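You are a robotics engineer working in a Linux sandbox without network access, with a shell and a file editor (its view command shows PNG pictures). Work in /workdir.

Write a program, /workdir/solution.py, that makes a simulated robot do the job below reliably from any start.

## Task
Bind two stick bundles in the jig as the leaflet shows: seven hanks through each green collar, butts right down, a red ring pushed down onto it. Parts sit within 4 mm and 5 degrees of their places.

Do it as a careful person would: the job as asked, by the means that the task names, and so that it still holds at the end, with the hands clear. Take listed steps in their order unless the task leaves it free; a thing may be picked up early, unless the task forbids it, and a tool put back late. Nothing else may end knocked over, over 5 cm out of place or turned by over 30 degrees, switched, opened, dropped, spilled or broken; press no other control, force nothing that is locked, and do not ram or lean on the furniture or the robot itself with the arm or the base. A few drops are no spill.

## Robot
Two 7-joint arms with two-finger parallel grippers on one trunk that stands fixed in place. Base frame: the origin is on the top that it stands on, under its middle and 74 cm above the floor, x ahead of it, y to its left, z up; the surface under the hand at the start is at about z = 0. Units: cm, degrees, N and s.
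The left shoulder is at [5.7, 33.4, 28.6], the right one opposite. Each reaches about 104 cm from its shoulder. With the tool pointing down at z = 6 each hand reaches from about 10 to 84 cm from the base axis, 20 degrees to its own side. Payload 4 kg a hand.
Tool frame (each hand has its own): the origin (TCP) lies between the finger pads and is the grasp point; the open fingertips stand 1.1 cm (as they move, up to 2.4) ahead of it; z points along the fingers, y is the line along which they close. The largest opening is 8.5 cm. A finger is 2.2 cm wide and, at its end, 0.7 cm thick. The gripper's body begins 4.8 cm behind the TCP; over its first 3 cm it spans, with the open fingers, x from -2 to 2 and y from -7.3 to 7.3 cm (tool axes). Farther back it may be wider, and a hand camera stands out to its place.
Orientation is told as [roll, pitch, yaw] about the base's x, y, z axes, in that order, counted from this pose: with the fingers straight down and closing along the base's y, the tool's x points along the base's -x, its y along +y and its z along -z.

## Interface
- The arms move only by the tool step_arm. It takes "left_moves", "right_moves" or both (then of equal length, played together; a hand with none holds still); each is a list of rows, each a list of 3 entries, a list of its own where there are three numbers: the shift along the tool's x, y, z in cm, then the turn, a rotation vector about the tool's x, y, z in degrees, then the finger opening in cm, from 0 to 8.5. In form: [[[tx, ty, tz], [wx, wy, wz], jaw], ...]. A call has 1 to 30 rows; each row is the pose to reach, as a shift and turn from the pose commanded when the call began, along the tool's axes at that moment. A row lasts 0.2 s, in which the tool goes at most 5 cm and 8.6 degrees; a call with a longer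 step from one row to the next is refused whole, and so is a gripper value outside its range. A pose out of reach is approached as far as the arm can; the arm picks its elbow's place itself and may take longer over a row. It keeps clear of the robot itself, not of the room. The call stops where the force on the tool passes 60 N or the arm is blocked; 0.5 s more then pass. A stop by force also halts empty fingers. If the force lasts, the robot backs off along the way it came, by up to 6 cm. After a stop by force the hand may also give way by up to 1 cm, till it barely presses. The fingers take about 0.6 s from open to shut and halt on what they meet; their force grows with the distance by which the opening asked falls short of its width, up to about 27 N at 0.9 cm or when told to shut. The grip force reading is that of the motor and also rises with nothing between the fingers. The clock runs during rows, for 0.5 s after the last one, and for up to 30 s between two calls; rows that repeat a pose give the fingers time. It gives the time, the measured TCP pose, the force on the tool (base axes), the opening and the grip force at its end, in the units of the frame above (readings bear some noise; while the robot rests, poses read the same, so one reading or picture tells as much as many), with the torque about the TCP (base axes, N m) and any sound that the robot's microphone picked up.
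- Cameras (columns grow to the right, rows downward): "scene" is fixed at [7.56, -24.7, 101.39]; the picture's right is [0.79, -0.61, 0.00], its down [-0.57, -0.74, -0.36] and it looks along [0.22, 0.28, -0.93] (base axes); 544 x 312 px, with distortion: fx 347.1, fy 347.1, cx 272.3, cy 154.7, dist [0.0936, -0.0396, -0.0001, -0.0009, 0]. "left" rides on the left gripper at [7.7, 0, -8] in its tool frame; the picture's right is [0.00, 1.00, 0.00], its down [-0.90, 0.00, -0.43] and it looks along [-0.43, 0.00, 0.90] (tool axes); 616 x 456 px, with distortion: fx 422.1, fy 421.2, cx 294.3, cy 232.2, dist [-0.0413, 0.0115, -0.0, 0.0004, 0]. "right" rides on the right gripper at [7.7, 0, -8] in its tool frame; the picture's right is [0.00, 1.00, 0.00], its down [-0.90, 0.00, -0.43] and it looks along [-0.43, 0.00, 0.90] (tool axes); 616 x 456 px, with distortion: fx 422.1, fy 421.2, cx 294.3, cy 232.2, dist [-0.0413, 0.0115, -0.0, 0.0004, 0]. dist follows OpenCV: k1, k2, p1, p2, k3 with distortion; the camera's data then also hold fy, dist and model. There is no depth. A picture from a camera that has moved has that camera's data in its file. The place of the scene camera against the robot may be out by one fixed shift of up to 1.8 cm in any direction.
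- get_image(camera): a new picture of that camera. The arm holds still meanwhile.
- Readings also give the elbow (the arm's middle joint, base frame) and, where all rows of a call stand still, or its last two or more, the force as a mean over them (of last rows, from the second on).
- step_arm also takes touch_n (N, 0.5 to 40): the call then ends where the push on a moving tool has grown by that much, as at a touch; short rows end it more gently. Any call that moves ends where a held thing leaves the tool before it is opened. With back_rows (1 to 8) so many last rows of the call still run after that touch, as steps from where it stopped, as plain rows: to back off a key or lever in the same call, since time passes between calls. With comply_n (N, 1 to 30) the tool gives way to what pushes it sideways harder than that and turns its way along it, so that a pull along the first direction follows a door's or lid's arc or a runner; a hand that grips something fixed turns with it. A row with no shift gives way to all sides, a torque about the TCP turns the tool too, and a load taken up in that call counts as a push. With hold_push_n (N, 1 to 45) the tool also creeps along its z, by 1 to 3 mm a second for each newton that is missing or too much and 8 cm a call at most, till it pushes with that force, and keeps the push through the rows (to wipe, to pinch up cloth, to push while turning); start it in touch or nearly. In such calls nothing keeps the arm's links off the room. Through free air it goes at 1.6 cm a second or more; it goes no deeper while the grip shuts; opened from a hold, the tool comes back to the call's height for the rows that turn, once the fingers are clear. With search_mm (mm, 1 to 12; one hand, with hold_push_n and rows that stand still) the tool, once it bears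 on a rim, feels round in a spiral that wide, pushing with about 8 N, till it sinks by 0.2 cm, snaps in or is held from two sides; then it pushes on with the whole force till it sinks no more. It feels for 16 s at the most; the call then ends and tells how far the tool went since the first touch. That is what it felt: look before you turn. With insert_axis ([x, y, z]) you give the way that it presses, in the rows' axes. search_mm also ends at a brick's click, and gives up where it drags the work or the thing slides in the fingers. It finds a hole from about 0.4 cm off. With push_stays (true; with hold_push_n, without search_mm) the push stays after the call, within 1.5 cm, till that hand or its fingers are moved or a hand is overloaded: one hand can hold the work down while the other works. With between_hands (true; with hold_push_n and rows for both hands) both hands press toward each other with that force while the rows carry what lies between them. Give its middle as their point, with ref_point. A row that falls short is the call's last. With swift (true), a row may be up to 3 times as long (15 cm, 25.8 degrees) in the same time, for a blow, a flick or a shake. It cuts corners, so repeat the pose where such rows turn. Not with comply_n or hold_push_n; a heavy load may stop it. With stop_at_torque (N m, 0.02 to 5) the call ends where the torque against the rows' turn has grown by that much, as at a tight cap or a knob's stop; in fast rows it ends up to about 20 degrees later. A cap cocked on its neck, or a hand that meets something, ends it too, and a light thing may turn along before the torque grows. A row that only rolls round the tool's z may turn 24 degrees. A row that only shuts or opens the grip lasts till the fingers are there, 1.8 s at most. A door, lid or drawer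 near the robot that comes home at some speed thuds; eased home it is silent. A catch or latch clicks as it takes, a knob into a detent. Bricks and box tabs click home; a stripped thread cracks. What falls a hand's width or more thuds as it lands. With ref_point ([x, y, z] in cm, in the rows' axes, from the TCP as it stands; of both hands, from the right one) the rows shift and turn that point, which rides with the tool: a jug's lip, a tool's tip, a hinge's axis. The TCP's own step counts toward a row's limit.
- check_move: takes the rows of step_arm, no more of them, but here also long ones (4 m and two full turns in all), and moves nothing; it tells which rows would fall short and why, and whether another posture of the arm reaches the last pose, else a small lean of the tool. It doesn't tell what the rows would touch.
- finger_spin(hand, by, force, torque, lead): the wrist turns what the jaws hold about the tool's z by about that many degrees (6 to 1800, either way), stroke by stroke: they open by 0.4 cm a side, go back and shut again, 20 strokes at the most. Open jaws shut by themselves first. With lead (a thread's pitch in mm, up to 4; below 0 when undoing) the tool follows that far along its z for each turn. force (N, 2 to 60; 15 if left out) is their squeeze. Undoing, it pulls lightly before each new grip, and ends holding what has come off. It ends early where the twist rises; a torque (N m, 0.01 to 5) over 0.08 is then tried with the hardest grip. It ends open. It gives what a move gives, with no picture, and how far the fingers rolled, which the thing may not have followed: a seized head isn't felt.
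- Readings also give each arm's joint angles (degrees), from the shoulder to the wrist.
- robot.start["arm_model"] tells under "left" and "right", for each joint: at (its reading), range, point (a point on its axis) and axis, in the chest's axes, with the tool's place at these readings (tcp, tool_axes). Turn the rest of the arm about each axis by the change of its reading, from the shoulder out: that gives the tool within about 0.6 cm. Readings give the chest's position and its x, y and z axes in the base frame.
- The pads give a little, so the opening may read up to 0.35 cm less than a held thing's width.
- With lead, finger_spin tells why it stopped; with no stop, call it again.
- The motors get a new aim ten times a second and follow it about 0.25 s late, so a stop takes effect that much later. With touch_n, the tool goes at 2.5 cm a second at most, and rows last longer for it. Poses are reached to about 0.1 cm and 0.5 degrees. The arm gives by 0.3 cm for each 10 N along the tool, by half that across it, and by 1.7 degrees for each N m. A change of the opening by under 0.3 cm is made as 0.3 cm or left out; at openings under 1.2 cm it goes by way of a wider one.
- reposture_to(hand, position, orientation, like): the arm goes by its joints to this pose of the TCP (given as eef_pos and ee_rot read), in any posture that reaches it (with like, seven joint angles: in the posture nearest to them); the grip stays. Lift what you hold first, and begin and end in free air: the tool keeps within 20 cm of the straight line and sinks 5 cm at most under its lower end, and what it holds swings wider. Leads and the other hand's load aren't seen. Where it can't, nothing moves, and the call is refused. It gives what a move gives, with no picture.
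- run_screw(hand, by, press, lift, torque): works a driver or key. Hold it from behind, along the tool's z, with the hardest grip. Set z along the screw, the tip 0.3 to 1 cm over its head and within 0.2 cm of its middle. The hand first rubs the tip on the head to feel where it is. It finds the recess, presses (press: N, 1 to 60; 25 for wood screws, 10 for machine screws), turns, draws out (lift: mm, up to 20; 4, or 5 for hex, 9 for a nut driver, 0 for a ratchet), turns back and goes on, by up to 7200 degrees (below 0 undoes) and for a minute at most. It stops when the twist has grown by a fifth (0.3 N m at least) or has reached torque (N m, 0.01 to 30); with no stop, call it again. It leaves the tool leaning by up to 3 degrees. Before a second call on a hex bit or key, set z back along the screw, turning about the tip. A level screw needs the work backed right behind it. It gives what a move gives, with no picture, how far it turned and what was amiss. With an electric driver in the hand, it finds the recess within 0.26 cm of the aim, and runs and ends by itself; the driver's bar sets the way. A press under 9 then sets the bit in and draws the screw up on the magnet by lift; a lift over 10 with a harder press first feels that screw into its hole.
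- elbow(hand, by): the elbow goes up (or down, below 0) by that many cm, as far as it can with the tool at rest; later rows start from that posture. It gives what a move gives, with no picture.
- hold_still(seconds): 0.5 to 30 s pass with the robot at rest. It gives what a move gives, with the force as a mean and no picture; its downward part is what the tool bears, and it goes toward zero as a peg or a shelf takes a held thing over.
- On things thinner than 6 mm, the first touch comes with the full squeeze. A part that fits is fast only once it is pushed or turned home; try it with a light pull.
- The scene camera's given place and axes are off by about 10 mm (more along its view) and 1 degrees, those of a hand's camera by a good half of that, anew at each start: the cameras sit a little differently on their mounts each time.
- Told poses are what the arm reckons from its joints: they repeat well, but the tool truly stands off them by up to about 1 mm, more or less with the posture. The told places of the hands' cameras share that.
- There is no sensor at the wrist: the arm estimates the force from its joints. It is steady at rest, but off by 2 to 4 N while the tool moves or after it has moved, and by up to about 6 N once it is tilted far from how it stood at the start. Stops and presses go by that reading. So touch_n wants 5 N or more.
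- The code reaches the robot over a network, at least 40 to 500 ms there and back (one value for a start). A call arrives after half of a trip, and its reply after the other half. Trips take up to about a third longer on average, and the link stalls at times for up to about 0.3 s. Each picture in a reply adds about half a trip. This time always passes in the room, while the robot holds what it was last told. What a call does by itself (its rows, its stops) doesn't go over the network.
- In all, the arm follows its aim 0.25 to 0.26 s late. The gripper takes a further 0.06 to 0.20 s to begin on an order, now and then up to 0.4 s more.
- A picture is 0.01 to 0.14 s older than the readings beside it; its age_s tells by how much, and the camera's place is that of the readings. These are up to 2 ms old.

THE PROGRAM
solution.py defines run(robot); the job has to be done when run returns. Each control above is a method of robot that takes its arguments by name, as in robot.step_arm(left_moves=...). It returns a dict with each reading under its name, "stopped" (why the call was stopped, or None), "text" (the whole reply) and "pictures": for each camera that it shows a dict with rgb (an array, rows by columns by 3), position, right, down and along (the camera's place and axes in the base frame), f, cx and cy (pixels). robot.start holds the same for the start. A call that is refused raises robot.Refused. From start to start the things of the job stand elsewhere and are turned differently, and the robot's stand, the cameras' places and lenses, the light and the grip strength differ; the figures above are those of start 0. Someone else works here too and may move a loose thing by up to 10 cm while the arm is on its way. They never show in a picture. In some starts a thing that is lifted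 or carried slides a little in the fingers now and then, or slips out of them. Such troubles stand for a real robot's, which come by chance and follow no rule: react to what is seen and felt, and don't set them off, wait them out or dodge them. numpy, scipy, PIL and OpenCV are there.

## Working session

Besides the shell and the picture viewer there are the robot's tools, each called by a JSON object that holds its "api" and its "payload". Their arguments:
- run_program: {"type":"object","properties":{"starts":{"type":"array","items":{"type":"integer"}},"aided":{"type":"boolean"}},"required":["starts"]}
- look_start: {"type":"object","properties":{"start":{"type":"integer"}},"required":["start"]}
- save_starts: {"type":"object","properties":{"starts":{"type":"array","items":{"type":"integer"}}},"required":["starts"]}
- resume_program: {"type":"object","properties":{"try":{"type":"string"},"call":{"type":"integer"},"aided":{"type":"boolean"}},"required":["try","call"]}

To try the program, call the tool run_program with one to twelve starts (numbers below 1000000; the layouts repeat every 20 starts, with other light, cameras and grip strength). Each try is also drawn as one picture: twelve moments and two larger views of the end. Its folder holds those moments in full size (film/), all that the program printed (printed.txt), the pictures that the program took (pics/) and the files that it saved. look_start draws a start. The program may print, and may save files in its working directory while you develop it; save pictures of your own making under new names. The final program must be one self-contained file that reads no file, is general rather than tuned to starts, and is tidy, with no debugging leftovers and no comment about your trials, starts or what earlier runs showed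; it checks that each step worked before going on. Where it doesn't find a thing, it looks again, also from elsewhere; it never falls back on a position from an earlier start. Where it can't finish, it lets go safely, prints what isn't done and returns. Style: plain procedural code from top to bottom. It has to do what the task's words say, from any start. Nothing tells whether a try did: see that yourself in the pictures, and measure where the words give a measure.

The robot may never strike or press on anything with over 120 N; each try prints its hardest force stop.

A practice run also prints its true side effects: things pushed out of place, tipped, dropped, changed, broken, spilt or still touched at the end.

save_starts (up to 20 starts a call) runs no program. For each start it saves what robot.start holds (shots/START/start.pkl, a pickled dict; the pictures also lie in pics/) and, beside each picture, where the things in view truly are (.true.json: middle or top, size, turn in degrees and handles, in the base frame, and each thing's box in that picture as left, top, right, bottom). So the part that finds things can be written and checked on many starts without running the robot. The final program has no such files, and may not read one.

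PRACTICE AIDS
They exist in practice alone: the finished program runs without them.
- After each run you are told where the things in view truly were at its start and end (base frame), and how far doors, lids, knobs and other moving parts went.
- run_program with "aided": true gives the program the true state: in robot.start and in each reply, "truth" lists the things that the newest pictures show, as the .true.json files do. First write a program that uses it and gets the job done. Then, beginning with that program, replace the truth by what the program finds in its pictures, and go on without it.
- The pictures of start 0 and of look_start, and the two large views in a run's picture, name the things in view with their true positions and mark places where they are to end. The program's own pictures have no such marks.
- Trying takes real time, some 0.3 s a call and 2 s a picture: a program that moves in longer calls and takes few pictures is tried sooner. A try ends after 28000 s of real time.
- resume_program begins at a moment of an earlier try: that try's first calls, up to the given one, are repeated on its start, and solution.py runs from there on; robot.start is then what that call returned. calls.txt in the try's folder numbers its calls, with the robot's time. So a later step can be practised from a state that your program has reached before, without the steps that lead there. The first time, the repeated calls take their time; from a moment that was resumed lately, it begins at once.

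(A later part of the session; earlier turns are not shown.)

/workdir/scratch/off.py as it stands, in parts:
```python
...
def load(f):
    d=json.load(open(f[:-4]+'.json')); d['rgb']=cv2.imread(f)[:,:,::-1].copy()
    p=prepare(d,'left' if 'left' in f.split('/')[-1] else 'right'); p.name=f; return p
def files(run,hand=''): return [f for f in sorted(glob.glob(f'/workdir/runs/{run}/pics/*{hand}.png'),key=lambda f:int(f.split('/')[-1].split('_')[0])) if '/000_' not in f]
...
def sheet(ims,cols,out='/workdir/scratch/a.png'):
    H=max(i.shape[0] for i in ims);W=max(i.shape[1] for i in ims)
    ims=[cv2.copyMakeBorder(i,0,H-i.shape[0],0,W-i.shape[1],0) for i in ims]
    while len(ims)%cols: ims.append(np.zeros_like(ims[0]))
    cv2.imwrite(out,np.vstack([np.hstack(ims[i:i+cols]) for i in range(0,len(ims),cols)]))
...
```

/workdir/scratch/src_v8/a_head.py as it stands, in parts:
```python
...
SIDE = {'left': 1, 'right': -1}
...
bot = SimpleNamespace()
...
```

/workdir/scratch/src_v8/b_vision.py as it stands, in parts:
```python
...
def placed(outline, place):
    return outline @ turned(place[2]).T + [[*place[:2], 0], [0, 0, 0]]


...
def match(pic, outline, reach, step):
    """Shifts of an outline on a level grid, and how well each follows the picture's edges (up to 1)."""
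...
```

```bash
cd /workdir && cat src/b_vision.py
```

```text
# ---------------------------------------------------------------- pictures

def prepare(shot, hand):
    """A picture with its camera and the measures of colour and edges that the finders use."""
    rgb = shot['rgb'].astype(np.float32)
    log = np.log(cv2.GaussianBlur(rgb, (0, 0), 0.7) + 12)
    slope = cv2.Sobel(log, -1, 1, 0, scale=1 / 8) + 1j * cv2.Sobel(log, -1, 0, 1, scale=1 / 8)
    square = (slope ** 2).sum(2)
    red = log @ np.float32([1, -2, 1])
    return SimpleNamespace(
        hand=hand, shot=shot, log=log, red=red - np.median(red), yellow=log @ np.float32([0.5, 0.5, -1]),
        straw=cv2.GaussianBlur(log @ np.float32([-0.75, 2.5, -1.5]), (0, 0), 1.0),
        edges=square / (abs(square) + 0.002), origin=np.array(shot['position'], float),
        axes=np.column_stack([shot['right'], shot['down'], shot['along']]))


def camera(pic):
    """The true place and axes of a picture's camera."""
    mount = bot.mount[pic.hand]
    return pic.origin + pic.axes @ mount[:3], pic.axes @ Rotation.from_rotvec(mount[3:], degrees=True).as_matrix()


def project(pic, points):
    """Pixels (column + 1j * row) of points in the base frame."""
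    eye, axes = camera(pic)
    seen, shot = (points - eye) @ axes, pic.shot
    ray = (seen[..., 0] + 1j * seen[..., 1]) / np.maximum(seen[..., 2], 1)
    r2 = np.minimum(abs(ray) ** 2, 1.5)
    k1, k2, p1, p2, _ = shot['dist']
    ray = ray * (1 + k1 * r2 + k2 * r2 ** 2) + 2 * r2 * (p2 + 1j * p1) + ray ** 2 * (p2 - 1j * p1)
    return shot['f'] * ray.real + shot['cx'] + 1j * (shot['fy'] * ray.imag + shot['cy'])


def back_project(pic, pixel, z):
    """The point at height z that a pixel shows."""
    eye, axes = camera(pic)
    shot = pic.shot
    lens = np.array([[shot['f'], 0, shot['cx']], [0, shot['fy'], shot['cy']], [0, 0, 1]])
    ray = axes @ [*cv2.undistortPoints(np.array([[pixel]], float), lens, np.array(shot['dist'], float))[0, 0], 1]
    return eye + ray * (z - eye[2]) / min(ray[2], -0.05)


def sample(image, pixels, order=1):
    return map_coordinates(image, [pixels.imag, pixels.real], order=order, mode='nearest')


def inside(pic, pixels):
    rows, columns = pic.red.shape
    return (abs(pixels.real - columns / 2) < columns / 2 - 4) & (abs(pixels.imag - rows / 2) < rows / 2 - 4)


# ---------------------------------------------------------------- outlines: arrays of (point, tangent)

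def circle(x, y, z, radius, count):
    angle = np.arange(count) * 2 * np.pi / count
    out = np.column_stack([np.cos(angle), np.sin(angle), 0 * angle])
    return np.stack([[x, y, z] + radius * out, np.cross(UP, out)], 1)


def rectangle(half_x, half_y, z):
    sides = [[[x, y, z], [0, 1, 0]] for x in (-half_x, half_x) for y in np.arange(0.5 - half_y, half_y, 0.5)]
    ends = [[[x, y, z], [1, 0, 0]] for y in (-half_y, half_y) for x in np.arange(0.5 - half_x, half_x, 0.25)]
    return np.array(sides + ends)


def turned(yaw):
    return Rotation.from_euler('z', yaw, degrees=True).as_matrix()


def at(place, x, y, z):
    """The base frame's point for a point given in the axes of a place."""
    return turned(place[2]) @ [x, y, z] + [*place[:2], 0]


def placed(outline, place):
    return outline @ turned(place[2]).T + [[*place[:2], 0], [0, 0, 0]]


def trace(pic, outline):
    """Pixels of an outline, and its normals there."""
    pixels = project(pic, outline[..., 0, :])
    ahead = project(pic, outline[..., 0, :] + 0.01 * outline[..., 1, :]) - pixels
    return pixels, 1j * ahead / (abs(ahead) + 1e-9)


def match(pic, outline, reach, step):
    """Shifts of an outline on a level grid, and how well each follows the picture's edges (up to 1)."""
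    xs, ys = (np.arange(-r, r + step / 2, step) for r in reach)
    shifts = np.stack(np.meshgrid(xs, ys, 0.0, indexing='ij'), -1)[:, :, 0]
    score = 0
    for (point, _), normal in zip(outline, trace(pic, outline)[1]):
        pixels = project(pic, point + shifts)
        score = score + (sample(pic.edges, pixels, 0) / normal ** 2).real * inside(pic, pixels)
    return shifts, score / len(outline)


def edges_near(pic, outline, reach):
    """The strongest edge across each point of an outline: pixels, normals and whether there is one."""
    pixels, normals = trace(pic, outline)
    steps = np.arange(-reach - 0.5, reach + 0.6, 0.1)
    across = pixels[:, None] + steps * normals[:, None]
    light = np.exp(pic.log)
    slope = np.linalg.norm([gaussian_filter1d(sample(light[..., c], across), 5, order=1, mode='nearest')
                            for c in range(3)], axis=0)
    best = slope.argmax(1)
    found = (abs(steps[best]) < reach - 0.3) & (slope.max(1) > 0.4) & inside(pic, pixels)
    return pixels + steps[best] * normals, normals, found


def misfit(pic, outline, edges):
    pixels, normals, found = edges
    return ((project(pic, outline[:, 0]) - pixels) / normals).real[found]


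# ---------------------------------------------------------------- the jig and the racks

RIM = np.concatenate([circle(0, 0, RIM_Z, radius, 48) for radius in (3.36, 2.63)])
JIG = np.concatenate([placed(RIM, (0, y, 0)) for y in (-SOCKET_Y, SOCKET_Y)]
                     + [circle(x, y, 1.33, 0.35, 10) for x in (-3, 3) for y in (-11.8, 11.8)])
RACK = rectangle(4.5, 9.5, RACK_Z)


def find_jig(pic):
    """The jig's place, from the rims of its two sockets, or None."""
    middle = back_project(pic, (pic.shot['cx'], pic.shot['cy']), 0)
    shifts, score = match(pic, placed(RIM[::2], (*middle[:2], 0)), (30, 30), 0.2)
    peaks = (score == maximum_filter(score, 15)) & (score > 0.3)
    pairs = [(s + t, a, b) for (s, a), (t, b) in combinations(zip(score[peaks], shifts[peaks] + middle), 2)
             if abs(np.linalg.norm(a - b) - 2 * SOCKET_Y) < 0.7]
    if not pairs:
        return None
    _, a, b = max(pairs, key=lambda pair: pair[0])
    along = (a - b) * np.sign(a[1] - b[1])
    return np.array([*(a + b)[:2] / 2, np.degrees(np.arctan2(-along[0], along[1]))])


def calibrate(hand, pics, place):
    """Fits the hand camera's mount and the jig's place to several views. Returns the place, or None."""
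    def rim_errors(v, rims):
        bot.mount[hand] = v[3:]
        errors = np.array([project(pic, at(v, 0, y, RIM_Z)) - pixel for pic, y, pixel in rims])
        return np.concatenate([errors.real, errors.imag, v[3:]])

    def edge_errors(v, edges):
        bot.mount[hand] = v[3:]
        return np.concatenate([misfit(pic, placed(JIG, v), e) for pic, e in zip(pics, edges)] + [v[3:]])

    v = np.r_[place, np.zeros(6)]
    for reach, step, lowest in ((3, 0.1, 30), (0.4, 0.04, 0)):
        bot.mount[hand], rims = v[3:], []
        for pic, y in product(pics, (-SOCKET_Y, SOCKET_Y)):
            centre = at(v, 0, y, RIM_Z)
            shifts, score = match(pic, placed(RIM[::2], (*centre[:2], 0)), (reach, reach), step)
            if score.max() > 0.4 and pic.origin[2] > lowest:
                rims.append((pic, y, project(pic, centre + shifts[score == score.max()][0])))
        if len(rims) < 6:
            return None
        v = least_squares(rim_errors, v, args=(rims,), loss='soft_l1').x
    for reach in (3, 2, 2):
        bot.mount[hand] = v[3:]
        edges = [edges_near(pic, placed(JIG, v), reach) for pic in pics]
        v = least_squares(edge_errors, v, args=(edges,), loss='soft_l1', f_scale=0.3).x
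    errors = edge_errors(v, edges)
    note('calibrate', hand, len(rims), v, len(errors), np.median(abs(errors)))
    return v[:3] if np.median(abs(errors)) < 0.65 else None


def refine(pic, outline, place):
    """A place shifted so that the outline lies on the picture's edges, or None where it doesn't."""
    shift = np.zeros(2)
    for reach in (4, 2):
        edges = edges_near(pic, placed(outline, place + [*shift, 0]), reach * max(1, 30 / pic.origin[2]))
        if edges[2].sum() < 30:
            return None
        fit = least_squares(lambda v: misfit(pic, placed(outline, place + [*v, 0]), edges), shift,
                            loss='cauchy', f_scale=0.5)
        shift = fit.x
    note('refine', shift, len(fit.fun), np.mean(abs(fit.fun) < 1))
    return place + [*shift, 0] if np.mean(abs(fit.fun) < 1) > 0.4 else None


def find_rack(pic, near):
    """The place of the rack that stands near the given place, or None."""
    tries = [(*match(pic, placed(RACK[::2], near + [0, 0, turn]), (8, 8), 0.1), turn) for turn in (-4, -2, 0, 2, 4)]
    shifts, score, turn = max(tries, key=lambda t: t[1].max())
    note('rack', score.max(), shifts[score == score.max()][0], turn)
    if score.max() < 0.25:
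        return None
    return refine(pic, RACK, near + [*shifts[score == score.max()][0, :2], turn])


# ---------------------------------------------------------------- collars and rings ("bands")

def band_mask(pic, kind):
    """The pixels that have a band's colour."""
    return np.uint8(pic.red > 0.4 if kind == 'ring' else pic.red < -0.35)


def foot(kind, centre, axis):
    """The point under a band's centre that is level with its lowest edge."""
    return centre - UP * (axis[2] * HEIGHT[kind] / 2 + np.hypot(*axis[:2]) * BAND_R)


def silhouette(eye, centre, axis, height, angle):
    """Points on a band's outer border and on its hole's, as seen from an eye, and which of the latter show.

    They lie at the given angles round it, counted from the eye's side.
    """
    rise = (eye - centre) @ axis
    axis, rise = axis * np.sign(rise), max(abs(rise), 0.1)
    toward = eye - centre - rise * axis
    away = np.linalg.norm(toward)
    out = (np.outer(np.cos(angle), toward) + np.outer(np.sin(angle), np.cross(axis, toward))) / away
    facing = np.cos(angle) * away
    outer = centre + BAND_R * out + np.outer(np.where(facing > BAND_R, -0.5, 0.5), axis * (height - 0.2))
    inner = centre + BORE_R * out + np.outer(np.where(facing > BORE_R, 0.5, -0.5), axis * (height - 0.4))
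    return outer, inner, 2 * abs(facing - BORE_R) * BORE_R * rise > 1.2 * height * (away ** 2 + BORE_R ** 2)


def fit_band(pics, kind, centre, axis, slack, tilt=0.0):
    """Fits a band to the border of its colour, from a guess that may be off by slack (x, y, z) and tilt.

    Returns its centre and axis, and the share of its outline that lies on that border. Of a ring round
    a bundle only the near half counts.
    """
    half = kind == 'ring' and centre[2] < BUNDLE_TOP_Z - 2 and apart(centre, socket(pics[0].hand, 0)) < BORE_R
    sights, angles = [], np.arange(-24, 24) * np.pi / (44 if half else 24)
    for pic in pics:
        mask, eye = band_mask(pic, kind), camera(pic)[0]
        gap = cv2.distanceTransform(1 - mask, cv2.DIST_L2, 5) - cv2.distanceTransform(mask, cv2.DIST_L2, 5)
        sights.append((pic, eye, cv2.GaussianBlur(gap, (0, 0), 1.0), pic.shot['f'] / np.linalg.norm(centre - eye)))
    freedom = np.array([*slack, *[np.radians(tilt)] * 3, 0.05])

    def pose(v):
        return centre + (v * freedom)[:3], Rotation.from_rotvec((v * freedom)[3:6]).apply(axis)

    def errors(v, holes):
        band = pose(v)
        for (pic, eye, gap, scale), open_part in zip(sights, holes):
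            outer, inner, _ = silhouette(eye, *band, HEIGHT[kind], angles)
            pixels = project(pic, np.concatenate([outer, inner[open_part]]))
            yield np.where(inside(pic, pixels), sample(gap, pixels) / scale + v[6] * freedom[6], 1)

    def cost(v, holes, spread):
        return sum(np.log1p((error / spread) ** 2).mean() for error in errors(v, holes)) + 0.01 * v @ v

    v = np.zeros(7)
    for spread in (0.5, 0.1):
        holes = [silhouette(sight[1], *pose(v), HEIGHT[kind], angles)[2] for sight in sights]
        v = minimize(cost, v, args=(holes, spread), method='BFGS', options={'eps': 0.01, 'gtol': 1e-3}).x
    shares = [np.mean(abs(error) < max(0.13, 1.2 / sight[3])) for error, sight in zip(errors(v, holes), sights)]
    middle, normal = pose(v)
    return middle, normal * np.copysign(1, normal[2]), np.mean(shares)


def patches(pic, kind):
    """The middle pixels of the patches that have a band's colour and about its size."""
    mask = cv2.morphologyEx(band_mask(pic, kind), cv2.MORPH_CLOSE, np.ones((11, 11), np.uint8))
    for x, y, wide, high, area in cv2.connectedComponentsWithStats(mask)[2][1:]:
        pixel = (x + wide / 2, y + high / 2)
        scale = pic.shot['f'] / np.linalg.norm(back_project(pic, pixel, 1) - pic.origin)
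        if area > 2 * scale ** 2 and 3.5 < max(wide, high) / scale < 14:
            yield pixel


def band_pose(pics, kind, near):
    """The centre, axis and quality of the band that several pictures show near a point, level or not."""
    def fit(axis, tilt):
        centre, axis, _ = fit_band(pics, kind, near, axis, (1, 1, 2), tilt)
        shares = sorted(fit_band([pic], kind, centre, axis, (0.1, 0.1, 0))[2] for pic in pics)
        return centre, axis, np.mean(shares[-2:])

    level = fit(UP, 0)
    if level[2] > 0.85:
        return level
    guesses = [turned(yaw) @ [np.sin(tilt), 0, np.cos(tilt)]
               for tilt, yaws in ((0.5, (0, 120, 240)), (1.5, (0, 60, 120))) for yaw in yaws]
    tilted = max((fit(axis, 20) for axis in guesses), key=lambda band: band[2])
    note('level', level, 'tilted', tilted)
    slope, sunk = np.hypot(*tilted[1][:2]), max(0, -foot(kind, *tilted[:2])[2])
    return tilted if slope > 0.17 and tilted[2] > level[2] + 0.08 + 0.17 * slope + 0.25 * sunk else level


def find_bands(pics, kind):
    """The bands of a kind over the table that at least two of the pictures show, as (centre, axis, quality)."""
    cover = [cv2.GaussianBlur(band_mask(pic, kind).astype(np.float32), (0, 0), 14) for pic in pics]
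    sightings, found = [], []
    for pic in pics:
        for pixel in patches(pic, kind):
            ray = np.array([back_project(pic, pixel, z) for z in np.arange(1, 28, 0.5)])
            covered = np.array([sample(image, project(other, ray)) * inside(other, project(other, ray))
                                for other, image in zip(pics, cover)])
            best = np.sqrt(covered).sum(0).argmax()
            sightings.append((ray[best], [other for other, amount in zip(pics, covered[:, best]) if amount > 0.05]))
    for near, showing in sorted(sightings, key=lambda sighting: -len(sighting[1])):
        if len(showing) > 1 and near[0] > TABLE_EDGE_X and all(np.linalg.norm(near - band[0]) > 3.5 for band in found):
            found.append(band_pose(showing, kind, near))
            note('band', kind, near, len(showing), *found[-1])
    return [band for band in found if band[0][2] > 0]


def ring_height(pic, middle):
    """The height of the lower edge of a ring round the bundle that stands at middle, or None."""
    toward = np.angle(complex(*(camera(pic)[0] - middle)[:2])) + np.linspace(-0.8, 0.8, 17)
    zs = np.arange(RIM_Z, BUNDLE_TOP_Z + 4, 0.1)
    x, y = middle[0] + BAND_R * np.cos(toward), middle[1] + BAND_R * np.sin(toward)
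    pixels = project(pic, np.stack(np.broadcast_arrays(x, y, zs[:, None]), -1))
    red = (sample(band_mask(pic, 'ring'), pixels, 0) * inside(pic, pixels)).mean(1)
    edge = np.correlate(red, np.repeat([-1, 1], 12) / 12)
    note('ring height', zs[edge.argmax() + 12], edge.max())
    return zs[edge.argmax() + 12] - BAND_BEVEL if edge.max() > 0.2 else None


# ---------------------------------------------------------------- a hank between the fingers

def peaks(profile):
    """A profile in units of its usual spread."""
    return profile / (1.5 * np.median(abs(profile)) + 1e-9)


def fit_hank(pic, grip, axes, length):
    """Measures a hank that hangs from the grip point along the z of axes, about length long.

    Returns its butt, the direction from top to butt, and how clearly both ties showed.
    """
    eye = (camera(pic)[0] - grip) @ axes

    def seen(image, x, y, z):
        return sample(image, project(pic, grip + np.stack(np.broadcast_arrays(x, y, z), -1) @ axes.T))

    # Sideways: the straight strip that stands out best.
    zs, ys = np.arange(5, length - 1, 0.4), np.arange(-3.5, 3.51, 0.025)
    strip = 0
    for image in (pic.yellow, -0.3 * pic.log[..., 2]):
        slope = np.clip(gaussian_filter1d(seen(image, 0, ys, zs[:, None]), 2.5, order=1), -0.03, 0.03)
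        strip = strip + np.roll(slope, 23, 1) - np.roll(slope, -23, 1)
    y_top, y_butt = np.meshgrid(np.arange(-0.5, 0.51, 0.02), np.arange(-2.8, 2.81, 0.02))
    line = y_top[..., None] + (y_butt - y_top)[..., None] * zs / length
    score = map_coordinates(strip, [np.indices(line.shape)[2], (line - ys[0]) / 0.025], order=1).mean(-1)
    y_top, y_butt = y_top.flat[score.argmax()], y_butt.flat[score.argmax()]

    # Lengthways: the white ties and the butt, by the angle under which the camera sees them.
    rays = np.arange(1, 40, 0.02)
    slant = np.tan(np.radians(rays))[:, None]
    depth = np.minimum((eye[0] - HANK_R) / slant, length - eye[2])
    round_ = np.radians(np.linspace(-50, 50, 13))
    front = (eye[0] - depth * slant + HANK_R * (np.cos(round_) - 1),
             y_top + (y_butt - y_top) * (eye[2] + depth) / length + HANK_R * np.sin(round_), eye[2] + depth)
    straw = seen(pic.yellow, *front).mean(1)
    tie = peaks(gaussian_filter1d(straw - 0.5 * seen(pic.log[..., 2], *front).mean(1), 9, order=2))
    butt = peaks(gaussian_filter1d(straw, 12, order=1))

    def marks(x_butt, slide):
        levels = [length + slide - height for height in (0.75, *TIES)]
        return [np.degrees(np.arctan2(eye[0] - HANK_R - x_butt * z / (length + slide), z - eye[2])) for z in levels]

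    grid = np.meshgrid(np.arange(-5, 5, 0.04), np.arange(-1.5, 2.9, 0.05))
    score = sum(weight * np.arcsinh(np.interp(mark, rays, profile) / 2)
                for mark, profile, weight in zip(marks(*grid), (butt, tie, tie), (0.7, 1, 1)))
    score -= 0.15 * sum(np.log1p((values / 0.3) ** 2) for values in grid)
    guess = [values.flat[score.argmax()] for values in grid]
    found = [np.where(abs(rays - mark) < 0.3, profile, -np.inf).argmax()
             for mark, profile in zip(marks(*guess), (butt, tie, tie))]
    x_butt, slide = least_squares(lambda v: (marks(*v) - rays[found]) / [0.15, 0.04, 0.06], guess, loss='cauchy').x
    down = axes @ [x_butt, y_butt - y_top, length + slide]
    note('hank', np.array([x_butt, slide, y_top, y_butt]), marks(x_butt, slide) - rays[found], np.array([butt[found[0]], *tie[found[1:]]]))
    return grip + axes @ [x_butt, y_butt, length + slide], down / np.linalg.norm(down), tie[found[1:]].min()
```

```bash
cd /workdir && cat src/ba_stray.py src/z_dev.py src/zz_test.py; cat scratch/off.py; cat scratch/t12.py; ls runs | tail -20
```

```text
# ---------------------------------------------------------------- a hank that has fallen

STEEP = 0.85


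def blank_out(pic, standing):
    """Marks what tells nothing of a fallen hank: the open fingers, the collars and the standing hanks (balls)."""
    rows, columns = pic.red.shape
    pic.blank = cv2.dilate(band_mask(pic, 'collar'), np.ones((5, 5), np.uint8))
    pic.blank[int(0.64 * rows):, abs(np.arange(columns) - pic.shot['cx']) > 0.2 * columns] = 1
    eye, axes = camera(pic)
    centres, radii = standing[:, :3], standing[:, 3]
    for pixel, depth, radius in zip(project(pic, centres), (centres - eye) @ axes[:, 2], radii):
        cv2.circle(pic.blank, (int(pixel.real), int(pixel.imag)), int(radius * pic.shot['f'] / max(depth, 5)), 1, -1)


def in_view(pic, pixels):
    return inside(pic, pixels) & (sample(pic.blank, pixels, 0) == 0)


def straw_cloud(pics, spot, contrast):
    """Points round the spot that show as thin straw from every side, with at least that contrast."""
    grid = np.mgrid[-36:36:0.5, -36:36:0.5].reshape(2, -1).T + spot[:2]
    cloud = []
    for z in np.arange(HANK_R, 30, 0.6):
        points, votes = np.column_stack([grid, np.full(len(grid), z)]), np.zeros((2, len(grid)))
        for pic in pics:
            size = int(pic.shot['f'] / max(pic.origin[2] - z, 12)) * 2 + 1
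            thin = cv2.morphologyEx(pic.straw, cv2.MORPH_TOPHAT, np.ones((size, size), np.uint8))
            pixels = project(pic, points)
            shown, found = in_view(pic, pixels), sample(thin, pixels, 0) > contrast
            votes += [shown & found, shown & ~found]
            alive = votes[1] <= len(pics) // 5
            points, votes = points[alive], votes[:, alive]
        cloud.append(points[votes[0] >= 3 + votes[1]])
    return np.concatenate(cloud)


def strip(pics, point, direction, marks):
    """How far a strip as wide as a hank stands out from both its sides, per picture and mark along a line."""
    points, contrast = point + marks[:, None] * direction, []
    for pic in pics:
        across = np.cross(point - camera(pic)[0], direction)
        offsets = np.outer([-0.3, 0, 0.3, -0.9, 0.9], across / np.linalg.norm(across))
        pixels = project(pic, points + offsets[:, None])
        values = sample(pic.straw, pixels)
        contrast.append(np.ma.array(values[:3].mean(0) - values[3:].max(0), mask=~in_view(pic, pixels[1])))
    return np.ma.array(contrast)


def straight_runs(cloud):
    """Lines (point, direction) through the longest straight runs of a cloud."""
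    dice = np.random.default_rng(0)
    for _ in range(6):
        if len(cloud) < 20:
            return
        best = (0, None)
        for a, b in cloud[dice.integers(len(cloud), size=(500, 2))]:
            if 5 < np.linalg.norm(b - a) < HANK_LENGTH:
                direction = (b - a) / np.linalg.norm(b - a)
                near = np.linalg.norm(np.cross(cloud - a, direction), axis=1) < 0.7
                length = len(np.unique(((cloud[near] - a) @ direction).round())) + near.sum() / 100
                if length > best[0]:
                    best = (length, near)
        if best[0] < 9:
            return
        point = cloud[best[1]].mean(0)
        direction = np.linalg.svd(cloud[best[1]] - point, full_matrices=False)[2][0]
        yield point, direction
        cloud = cloud[np.linalg.norm(np.cross(cloud - point, direction), axis=1) > 1.6]


def fit_run(pics, point, direction):
    """Fits a hank's length of a line to the pictures. Returns its middle, its upward direction and its quality.

    The lower third counts by itself for a steep one, whose top may be hidden among the hanks it leans on.
    """
    half = np.arange(-12, 12.1, 0.5)

    def quality(middle, way):
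        shown = np.tanh(strip(pics, middle, way, half) / 0.15).clip(0)
        return np.mean(shown.sum(0).filled(0) / np.maximum(shown.count(0), 2))

    def sunk(middle, way):
        return max(0, abs(way[2]) * HANK_LENGTH / 2 - middle[2] - 1)

    for _ in range(2):
        point = max(point + np.outer(half, direction), key=lambda p: quality(p, direction) - sunk(p, direction) / 10)
        sideways = np.linalg.svd(direction[None])[2][1:]

        def line(v):
            way = direction + v[2:] @ sideways / 12
            return point + v[:2] @ sideways, way / np.linalg.norm(way)

        fit = minimize(lambda v: -quality(*line(v)), np.zeros(4), method='Nelder-Mead',
                       options={'initial_simplex': 0.5 * np.eye(5, 4), 'xatol': 0.02})
        point, direction = line(fit.x)
    direction = direction * np.copysign(1, direction[2])
    shown = np.tanh(strip(pics, point, direction, half) / 0.15).clip(0)
    shown = (shown.sum(0).filled(0) - 1.5).clip(0) / (np.maximum(shown.count(0), 3) - 1.5)
    return point, direction, max(shown.mean(), 0.6 * shown[:16].mean() * (direction[2] > STEEP))


def hank_ends(pics, middle, direction):
    """The top of the hank along a line and its direction to the butt, and how well its ends and ties show."""
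    marks = np.arange(-20, 20, 0.05)
    contrast, straw = strip(pics, middle, direction, marks), []
    for pic in pics:
        toward = np.cross(direction, np.cross(camera(pic)[0] - middle, direction))
        surface = middle + marks[:, None] * direction + HANK_R * toward / np.linalg.norm(toward)
        straw.append(sample(pic.yellow, project(pic, surface)))
    rise, dip = (np.tanh(np.ma.array(slope, mask=contrast.mask).mean(0).filled(0)) for slope in (
        gaussian_filter1d(contrast.data.clip(0, 0.4), 6, order=1) / 0.015,
        gaussian_filter1d(straw, 5, order=2) / 0.002))

    def score(centre, sign):
        butt, *ties, top = centre + sign * (HANK_LENGTH / 2 - np.array([0, *TIES, HANK_LENGTH]))
        ends = sign * (0.5 * np.interp(top, marks, rise) - np.interp(butt, marks, rise))
        return np.interp(ties, marks, dip).sum() + ends - 0.02 * centre ** 2

    signs = (-1, 1) if direction[2] < 0.4 else (-1,)
    centre, sign = max(product(np.arange(-6, 6, 0.05), signs), key=lambda pair: score(*pair))
    note('ends', centre, score(centre, sign), max(score(c, -sign) for c in np.arange(-6, 6, 0.05)))
    return middle + (centre - sign * HANK_LENGTH / 2) * direction, sign * direction, score(centre, sign)


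def find_hank(pics, spot):
    """The fallen hank that the pictures show best round a spot, as (top, direction to the butt, quality), or None."""
    runs = [fit_run(pics, *line) for faint in (0.14, 0.07) for line in straight_runs(straw_cloud(pics, spot, faint))]
    note('runs', *[f'{np.round(m, 1)} {np.round(d, 2)} {q:.2f}' for m, d, q in runs if q > 0.15])
    for middle, direction, quality in sorted(runs, key=lambda run: -run[2]):
        foot_z = middle[2] - direction[2] * HANK_LENGTH / 2
        if quality > 0.25 and -2 < foot_z < 9:
            top, down, marks = hank_ends(pics, middle, direction)
            if marks > (0.45 if direction[2] > STEEP and foot_z < 2 else 0.75):
                return top, down, quality
    return None


def hank_turn(pic, pivot, axis, toward_top):
    """The angle by which a hank has turned about an axis through its pivot, from the top's expected offset."""
    length = np.linalg.norm(toward_top)
    pic.blank = np.zeros_like(pic.red)

    def shown(angle):
        direction = Rotation.from_rotvec(angle * axis, degrees=True).apply(toward_top / length)
        contrast = strip([pic], pivot, direction, np.arange(3, length, 0.5)).filled(0)
        return np.tanh(contrast / 0.15).clip(0).mean() - abs(angle) / 400

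    angle = max(np.arange(-35, 35.1, 0.5), key=shown)
    note('EVENT turn', angle, shown(angle), max(shown(a) for a in np.arange(-35, 35.1, 0.5) if abs(a - angle) > 6))
    return angle if shown(angle) > 0.3 else 0


import builtins, traceback, pickle, base64, os
np.set_printoptions(precision=2, suppress=True, linewidth=200)
LOG, STATES, SHOTS = [], {}, []
DEV = SimpleNamespace(countdown=None, resume=None, body=None, drop=lambda hand, w: None, rng=None, first=0)
def note(*a):
    LOG.append(f"{bot.now['clock']:6.1f} " + ' '.join(str(np.round(x, 2) if isinstance(x, (float, np.floating)) else x) for x in a))
def snapshot(label=''):
    STATES[bot.robot.n] = pickle.dumps({k: v for k, v in vars(bot).items() if k not in ('robot', 'now')})
    LOG.append(f"       # state {bot.robot.n} {label}")
class Spy:
    def __init__(self, robot): self.robot = robot; self.n = DEV.first
    def __getattr__(self, name):
        f = getattr(self.robot, name)
        if not callable(f) or name == 'Refused': return f
        def call(**k):
            h = k.get('hand') or ('left' if 'left_moves' in k else 'right')
            rows, dropped = k.get(h + '_moves'), False
            if name == 'step_arm' and DEV.countdown is not None and DEV.countdown[0] == h:
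                if not bot.held[h]: DEV.countdown = None
                elif DEV.countdown[1] < len(rows):
                    i = DEV.countdown[1]; DEV.countdown = None; dropped = True
                    k[h + '_moves'] = rows[:i] + [[r[0], r[1], bot.held[h] + 1.0] for r in rows[i:i + 2]]
                else: DEV.countdown = (h, DEV.countdown[1] - len(rows))
            r = f(**k); self.n += 1
            if dropped:
                r = dict(f(**{h + '_moves': [[[0, 0, 0], [0, 0, 0], 0]]})); self.n += 1
                r['stopped'] = 'test drop'; note('EVENT test drop', h, r[h + '_eef_pos'])
            if name == 'get_image':
                LOG.append(f"       #{self.n} pic {k['camera']}")
                SHOTS.append(dict(n=self.n, camera=k['camera'], position=r['pictures'][k['camera']]['position'], truth=r.get('truth'), state=pickle.dumps({k: v for k, v in vars(bot).items() if k not in ('robot', 'now')}), now={k: v for k, v in bot.now.items() if k not in ('pictures', 'truth', 'text', 'arm_model')}))
            elif name == 'check_move': pass
            else:
                heard = [l for l in r['text'].split('\n') if l.startswith('heard')]
                LOG.append(f"       #{self.n} {name[:4]} {h} t{r['clock']} {r[h + '_eef_pos']} {r[h + '_ee_rot']} F{r[h + '_force']} w{r[h + '_gripper_width']} q{np.round(r[h + '_joint angles']).astype(int)} e{np.round(r[h + '_elbow']).astype(int)} {(r['stopped'] or '')[:110]} {heard or ''}")
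            return r
        return call
real_grasp = grasp
def grasp(hand, *a, **k):
    real_grasp(hand, *a, **k)
    rows = DEV.drop(hand, bot.held[hand])
    DEV.countdown = None if rows is None else (hand, int(rows))
real_attempt = attempt
def attempt(step, *a, **k):
    snapshot(f'{step.__name__} {a}')
    return real_attempt(step, *a, **k)
real_run = run
def run(robot):
    DEV.rng = np.random.default_rng(int(abs(sum(robot.start['left_eef_pos']) + robot.start['pictures']['scene']['rgb'].sum() if 'scene' in robot.start.get('pictures', {}) else 1)))
    try:
        if DEV.resume:
            bot.robot, bot.now = Spy(robot), robot.start
            vars(bot).update(pickle.loads(base64.b64decode(DEV.resume)))
            DEV.body()
        else:
            real_run(Spy(robot))
    except Exception:
        LOG.append(traceback.format_exc()); print(traceback.format_exc()[-400:])
    finally:
        open('log.txt', 'w').write('\n'.join(LOG) + '\n')
        pickle.dump(STATES, open('states.pkl', 'wb')); pickle.dump(SHOTS, open('shots.pkl', 'wb'))
DEV.fresh = False
real_take_hank, real_set_hank = take_hank, set_hank
def take_hank(hand):
    real_take_hank(hand); DEV.fresh = True
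def set_hank(hand, side, bearing):
    fresh, DEV.fresh = DEV.fresh, False
    if fresh and bot.cells[side] and len(bot.strays[side]) == 1 and DEV.rng.random() < 0.4:
        butt, jig = held_hank(hand)
        b = 180 if bearing is None or DEV.rng.random() < 0.3 else DEV.rng.uniform(30, 330)
        r = DEV.rng.uniform(4.6, 6)
        move(hand, *[steered(hand, butt, around(side, jig, x, 5.5) + 8.6 * UP) for x in np.linspace(180, b, 6)], step=1.6)
        toward = socket(side, 0, jig) - around(side, jig, b, 1)
        pose = ring_pose(hand, butt, 3.5 * np.cross(UP, toward), around(side, jig, b, r) + DEV.rng.uniform(3, 6) * UP)
        move(hand, lifted(pose, bot.aim[hand][2]), pose, step=1, touch=8)
        jaws(hand, 2.2)
        note('EVENT lean', side, len(bot.cells[side]), b, r)
        move(hand, [*bot.aim[hand][:2], 34, bot.aim[hand][3], 0, 0])
        raise Slip('test lean')
    return real_set_hank(hand, side, bearing)
real_hand_over = hand_over
def hand_over(giver, top, down):
    angle = DEV.rng.choice([0, 1]) * DEV.rng.uniform(-18, 18)
    pivot = top + down * (down @ (1.5 * UP - top)); turn = Rotation.from_euler('y', -angle, degrees=True)
    note('EVENT injected', angle, np.linalg.norm(top - pivot))
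    return real_hand_over(giver, pivot + turn.apply(top - pivot), turn.apply(down))
import glob, json, sys, cv2, numpy as np
np.set_printoptions(precision=2, suppress=True, linewidth=200)
def note(*a): print(*[np.round(x,2) if isinstance(x,(float,np.floating)) else x for x in a])
for f in sorted(glob.glob('/workdir/src/[a-y]*_*.py')): exec(compile(open(f).read(), f, 'exec'))
bot.mount={'left':np.zeros(6),'right':np.zeros(6)}
def load(f):
    d=json.load(open(f[:-4]+'.json')); d['rgb']=cv2.imread(f)[:,:,::-1].copy()
    p=prepare(d,'left' if 'left' in f.split('/')[-1] else 'right'); p.name=f; return p
def files(run,hand=''): return [f for f in sorted(glob.glob(f'/workdir/runs/{run}/pics/*{hand}.png'),key=lambda f:int(f.split('/')[-1].split('_')[0])) if '/000_' not in f]
def overlay(p,X,sc=2,col=(0,255,0),im=None):
    if im is None: im=cv2.resize(p.shot['rgb'][:,:,::-1],None,fx=sc,fy=sc,interpolation=cv2.INTER_CUBIC)
    U=X if np.iscomplexobj(X) else project(p,np.reshape(X,(-1,3)))
    for u in np.ravel(U):
        if abs(u)<3000: cv2.circle(im,(int(((u.real+.5)*sc-.5)*16),int(((u.imag+.5)*sc-.5)*16)),14,col,-1,cv2.LINE_AA,4)
    return im
def sheet(ims,cols,out='/workdir/scratch/a.png'):
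    H=max(i.shape[0] for i in ims);W=max(i.shape[1] for i in ims)
    ims=[cv2.copyMakeBorder(i,0,H-i.shape[0],0,W-i.shape[1],0) for i in ims]
    while len(ims)%cols: ims.append(np.zeros_like(ims[0]))
    cv2.imwrite(out,np.vstack([np.hstack(ims[i:i+cols]) for i in range(0,len(ims),cols)]))
import pickle
def shot_at(run,n):
    """the picture of call n, with bot set to the state at that time"""
    shots=pickle.load(open(f'/workdir/runs/{run}/shots.pkl','rb'))
    i=[s['n'] for s in shots].index(n); s=shots[i]
    vars(bot).update(pickle.loads(s['state'])); bot.now=s['now']
    fs=[f for f in files(run,s['camera']) if np.allclose(json.load(open(f[:-4]+'.json'))['position'],s['position'],atol=.02)]
    p=load(fs[0] if len(fs)==1 else min(fs,key=lambda f:abs(files(run).index(f)-i))); p.truth=s['truth']; return p
import re
def pic_before(run,t):
    """number of the last picture before the note at time t, and the numbers of that note"""
    n=None
    for l in open(f'/workdir/runs/{run}/log.txt'):
        m=re.match(r' *#(\d+) pic',l)
        if m: n=int(m.group(1))
        if l.strip().startswith(str(t)) and 'refine' not in l: return n,[float(x) for x in re.findall(r'-?\d+\.?\d*(?:e-?\d+)?',l)][1:]
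import sys,time; sys.path.insert(0,'/workdir/scratch')
from off import *
import warnings; warnings.simplefilter('ignore')
st=pickle.load(open(f'/workdir/runs/{sys.argv[1]}/states.pkl','rb'))
sts=[pickle.loads(s) for s in st.values()]
for side,count,r,rt in (('left',3,5.5,0.3),('left',6,5.5,2.4),('right',3,5.5,1.2),('right',6,4.2,2.4),('left',4,9,2.4)):
    d=[s for s in sts if len(s['cells'][side])==count][-1]
    vars(bot).update(pickle.loads(pickle.dumps(d))); bot.holes[side].pop(0)
    for h in SIDE: bot.aim[h]=posed((38,42*SIDE[h],44),90*SIDE[h])
    out=[]
    for b in range(0,360,45):
        butt=around(side,bot.jig[side],b,r); top=around(side,bot.jig[side],b,rt)
        if abs((butt-socket(side,0))[0])<4.2 and b!=270: butt[2]=1.2
        top[2]=butt[2]+np.sqrt(625-(r-rt)**2); down=(butt-top)/25
        t=time.time(); choices=[]
        for hand,length in product(SIDE,(12.5,10,15,17.5,20,22)):
            ways=[[*way,grip] for grip in shaft_grips(hand,top,down,length) for way in routes(hand,shifted(grip,-5*tool_axes(grip)[:,2]))]
            choices+=[(*c,length) for c in options(hand,ways,top+length*down-HANK_R*UP,0,3.0,abs(length-12)/8+4*(hand==side))]
        best=min(choices,key=lambda c:c[0]) if choices else None
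        out.append(f"{b}:{len(choices)}"+(f"({best[1][0]} L{best[3]} p{best[2][-1][4]:.0f} c{best[0]:.0f})" if best else ''))
    print(side,count,r,rt,' '.join(out),f'{time.time()-t:.0f}s',flush=True)
062_start271
062_start272
062_start273
062_start274
062_start275
062_start276
062_start277
062_start278
062_start279
063_start271
063_start272
064_start271
065_start280
065_start281
065_start282
065_start283
066_start280
066_start284
066_start285
066_start286
```

```bash
cd /workdir && cat > scratch/t14.py <<'E'
import sys; sys.path.insert(0,'/workdir/scratch')
from off import *
ims=[]
for run in ('066_start280','066_start285'):
    fs=files(run)[:14]
    for f in [fs[i] for i in (0,1,2,3,4,7)]:
        ims.append(cv2.resize(cv2.imread(f),None,fx=.7,fy=.7))
sheet(ims,4)
E
python3 scratch/t14.py
```

```text
(no output)
```

View /workdir/scratch/a.png

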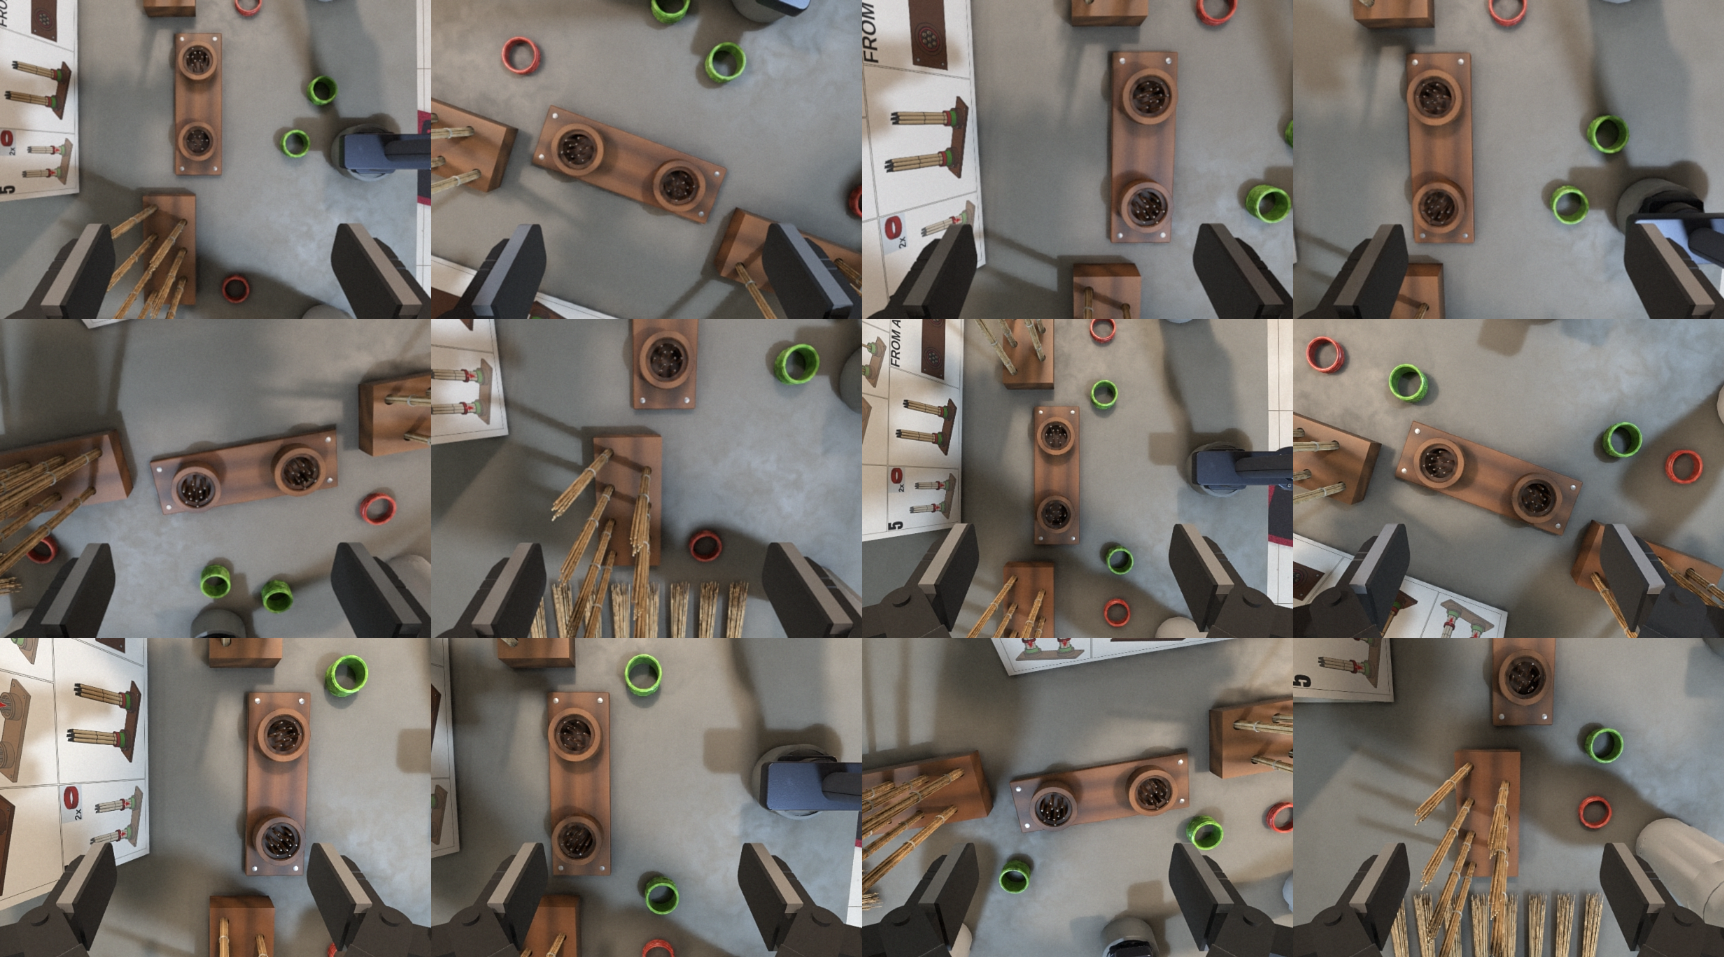

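```bash
cd /workdir && cat > scratch/t15.py <<'E'
import sys; sys.path.insert(0,'/workdir/scratch')
from off import *
import os, warnings; warnings.simplefilter('ignore')
runs={}
for r in sorted(os.listdir('runs')):
    if os.path.exists(f'runs/{r}/states.pkl') and int(r[:3])>=30:
        try:
            st=[pickle.loads(s) for s in pickle.load(open(f'runs/{r}/states.pkl','rb')).values()]
        except Exception as e: continue
        if st and not st[0].get('jig') and len(st[-1].get('jig',{}))==2 and len(files(r))>16: runs.setdefault(int(r.split('start')[1])%20,[]).append((r,st[-1]))
print({k:len(v) for k,v in sorted(runs.items())})
pickle.dump(runs,open('scratch/layouts.pkl','wb'))
E
python3 scratch/t15.py
```

```text
{0: 5, 1: 4, 2: 4, 3: 4, 4: 4, 5: 4, 6: 7, 7: 3, 8: 4, 9: 4, 10: 5, 11: 5, 12: 6, 13: 4, 14: 5, 15: 4, 16: 4, 17: 4, 18: 5, 19: 4}
```

```bash
cd /workdir && cat > scratch/t16.py <<'E'
import sys; sys.path.insert(0,'/workdir/scratch')
from off import *
import os, warnings; warnings.simplefilter('ignore')
from multiprocessing import Pool
runs=pickle.load(open('scratch/layouts.pkl','rb'))
def one(a):
    k,(r,st)=a
    vars(bot).update(st)
    out=[]
    for hand in SIDE:
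        pics=[load(f) for f in files(r,hand)[:7]]
        jig=bot.jig[hand]
        res=[]
        for turn in np.arange(-10,10.1,0.5):
            line=placed(placed(np.array([[[0,y,0.2],[0,1,0]] for y in np.arange(-12,12.1,1)]),(20,0,turn)),jig)
            sc=0
            for p in pics:
                sh,s=match(p,line,(12,0),0.1); sc=sc+s[:,0]
            res.append(sc)
        res=np.array(res); d=20+sh[:,0,0]
        best=res.max(0); 
        pk=[i for i in range(len(d)) if best[i]==best[max(0,i-5):i+6].max()]
        pk=sorted(sorted(pk,key=lambda i:-best[i])[:3])
        out.append(' '.join(f'{d[i]:.1f}/{-10+.5*res[:,i].argmax():+.1f}:{best[i]:.2f}' for i in pk))
    return f'{k:2d} {r} jig{np.round(jig,0)} '+' | '.join(out)
with Pool(6) as P:
    for l in P.map(one,[(k,v[-1]) for k,v in sorted(runs.items())]): print(l)
E
time python3 scratch/t16.py
```

```text
 0 066_start280 jig[30. -9.  0.] 10.5/-9.5:0.75 22.6/+0.5:3.38 25.3/-10.0:1.03 | 22.7/+0.5:4.22 24.9/-6.5:1.16 25.5/-10.0:1.02
 1 065_start281 jig[35.  1.  0.] 17.0/-10.0:3.54 21.3/-8.5:0.80 26.2/-10.0:1.03 | 10.6/-10.0:1.40 17.1/-10.0:3.78 21.4/-10.0:1.09
 2 065_start282 jig[35.  1. -0.] 18.0/-4.0:5.32 22.2/-5.0:0.93 31.4/-4.0:0.83 | 10.6/-10.0:0.91 18.0/-4.5:5.46 21.1/-4.0:0.89
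 3 065_start283 jig[34.  1.  0.] 14.3/-10.0:0.12 25.0/+9.5:1.79 29.6/+10.0:0.45 | 10.5/-9.0:0.87 24.3/+10.0:1.53 25.0/+6.0:1.61
 4 066_start284 jig[35. -4.  0.] 12.5/-2.5:6.13 23.1/-2.0:0.39 27.2/-2.5:1.43 | 10.7/-10.0:2.53 12.4/-2.0:5.82 15.0/-6.5:1.54
 5 066_start285 jig[29.  1. -0.] 18.3/-1.0:4.79 21.4/-8.0:0.97 31.1/-0.5:0.82 | 10.7/-10.0:1.40 18.3/-1.0:5.17 20.8/-1.0:1.25
 6 066_start286 jig[25.  1.  0.] 10.6/-10.0:1.08 14.8/-0.5:5.89 26.9/+0.0:0.95 | 10.6/-10.0:1.24 14.8/-0.5:6.08 16.5/-9.0:2.21
 7 061_start267 jig[34. -9.  0.] 10.6/-10.0:1.19 15.2/+10.0:4.05 18.2/+1.0:1.56 | 10.7/-10.0:1.76 15.3/+10.0:3.83 18.1/-2.0:1.51
 8 061_start268 jig[34. -9.  0.] 10.6/-10.0:1.30 18.5/-10.0:1.92 23.3/+10.0:0.45 | 10.7/-10.0:1.44 18.3/-10.0:2.00 18.9/-10.0:1.81
 9 061_start269 jig[34. 11. -0.] 12.4/+4.0:5.58 15.1/-1.5:1.58 15.9/-9.5:1.34 | 10.7/-10.0:2.37 12.4/+4.0:6.07 14.9/-1.0:1.78
10 058_start250 jig[34.  1.  0.] 15.9/-4.0:5.28 19.8/-3.0:1.36 24.9/-3.0:1.20 | 10.7/-10.0:1.50 16.0/-3.5:5.23 20.0/-3.5:1.65
11 063_start271 jig[34.  1.  0.] 18.9/+10.0:5.22 20.6/-4.0:2.09 22.2/+9.5:0.94 | 10.6/-10.0:1.40 19.0/+9.5:5.29 20.7/-0.5:2.28
12 063_start272 jig[30. -4. -0.] 18.8/+8.0:5.09 22.4/+8.5:0.82 23.3/+7.0:0.89 | 18.8/+8.5:4.56 22.8/+8.5:1.50 23.7/+8.0:0.75
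13 058_start253 jig[35. -9.  0.] 10.2/-8.5:1.19 15.4/+5.5:5.83 19.4/+6.0:1.43 | 10.7/-10.0:1.44 13.7/-8.5:1.53 15.4/+5.5:5.75
14 058_start254 jig[34.  1.  0.] 14.7/-1.0:5.57 23.2/-1.0:1.12 29.7/-0.5:0.78 | 10.6/-10.0:1.37 14.7/-1.0:5.41 18.7/-1.0:1.19
15 058_start255 jig[35. -9.  0.] 15.4/-10.0:2.11 17.4/-3.0:1.38 18.7/-9.0:0.94 | 13.7/-10.0:1.75 14.8/-10.0:1.91 19.1/-10.0:1.22
16 058_start256 jig[35. -9.  0.] 10.3/-9.0:0.86 22.6/+10.0:4.29 27.2/+9.0:0.91 | 10.6/-10.0:1.32 22.7/+10.0:4.36 27.0/+9.0:1.32
17 058_start257 jig[34. 11.  0.] 17.7/+0.0:5.47 20.9/+6.0:0.93 21.7/+0.5:1.20 | 10.6/-10.0:1.70 17.7/+0.0:5.44 21.9/+0.5:1.34
18 058_start258 jig[35. 11. -0.] 21.2/+8.5:4.32 22.7/-4.0:1.73 24.6/+8.0:0.71 | 10.6/-9.5:0.87 21.2/+8.5:4.37 22.9/-3.5:2.13
19 058_start259 jig[35.  1.  0.] 16.6/+2.0:5.92 18.4/-7.5:1.93 28.6/+2.0:0.51 | 10.7/-10.0:0.91 16.6/+2.0:5.54 29.4/+2.0:0.86
real	0m16.011s
user	0m29.572s
sys	0m1.751s
```

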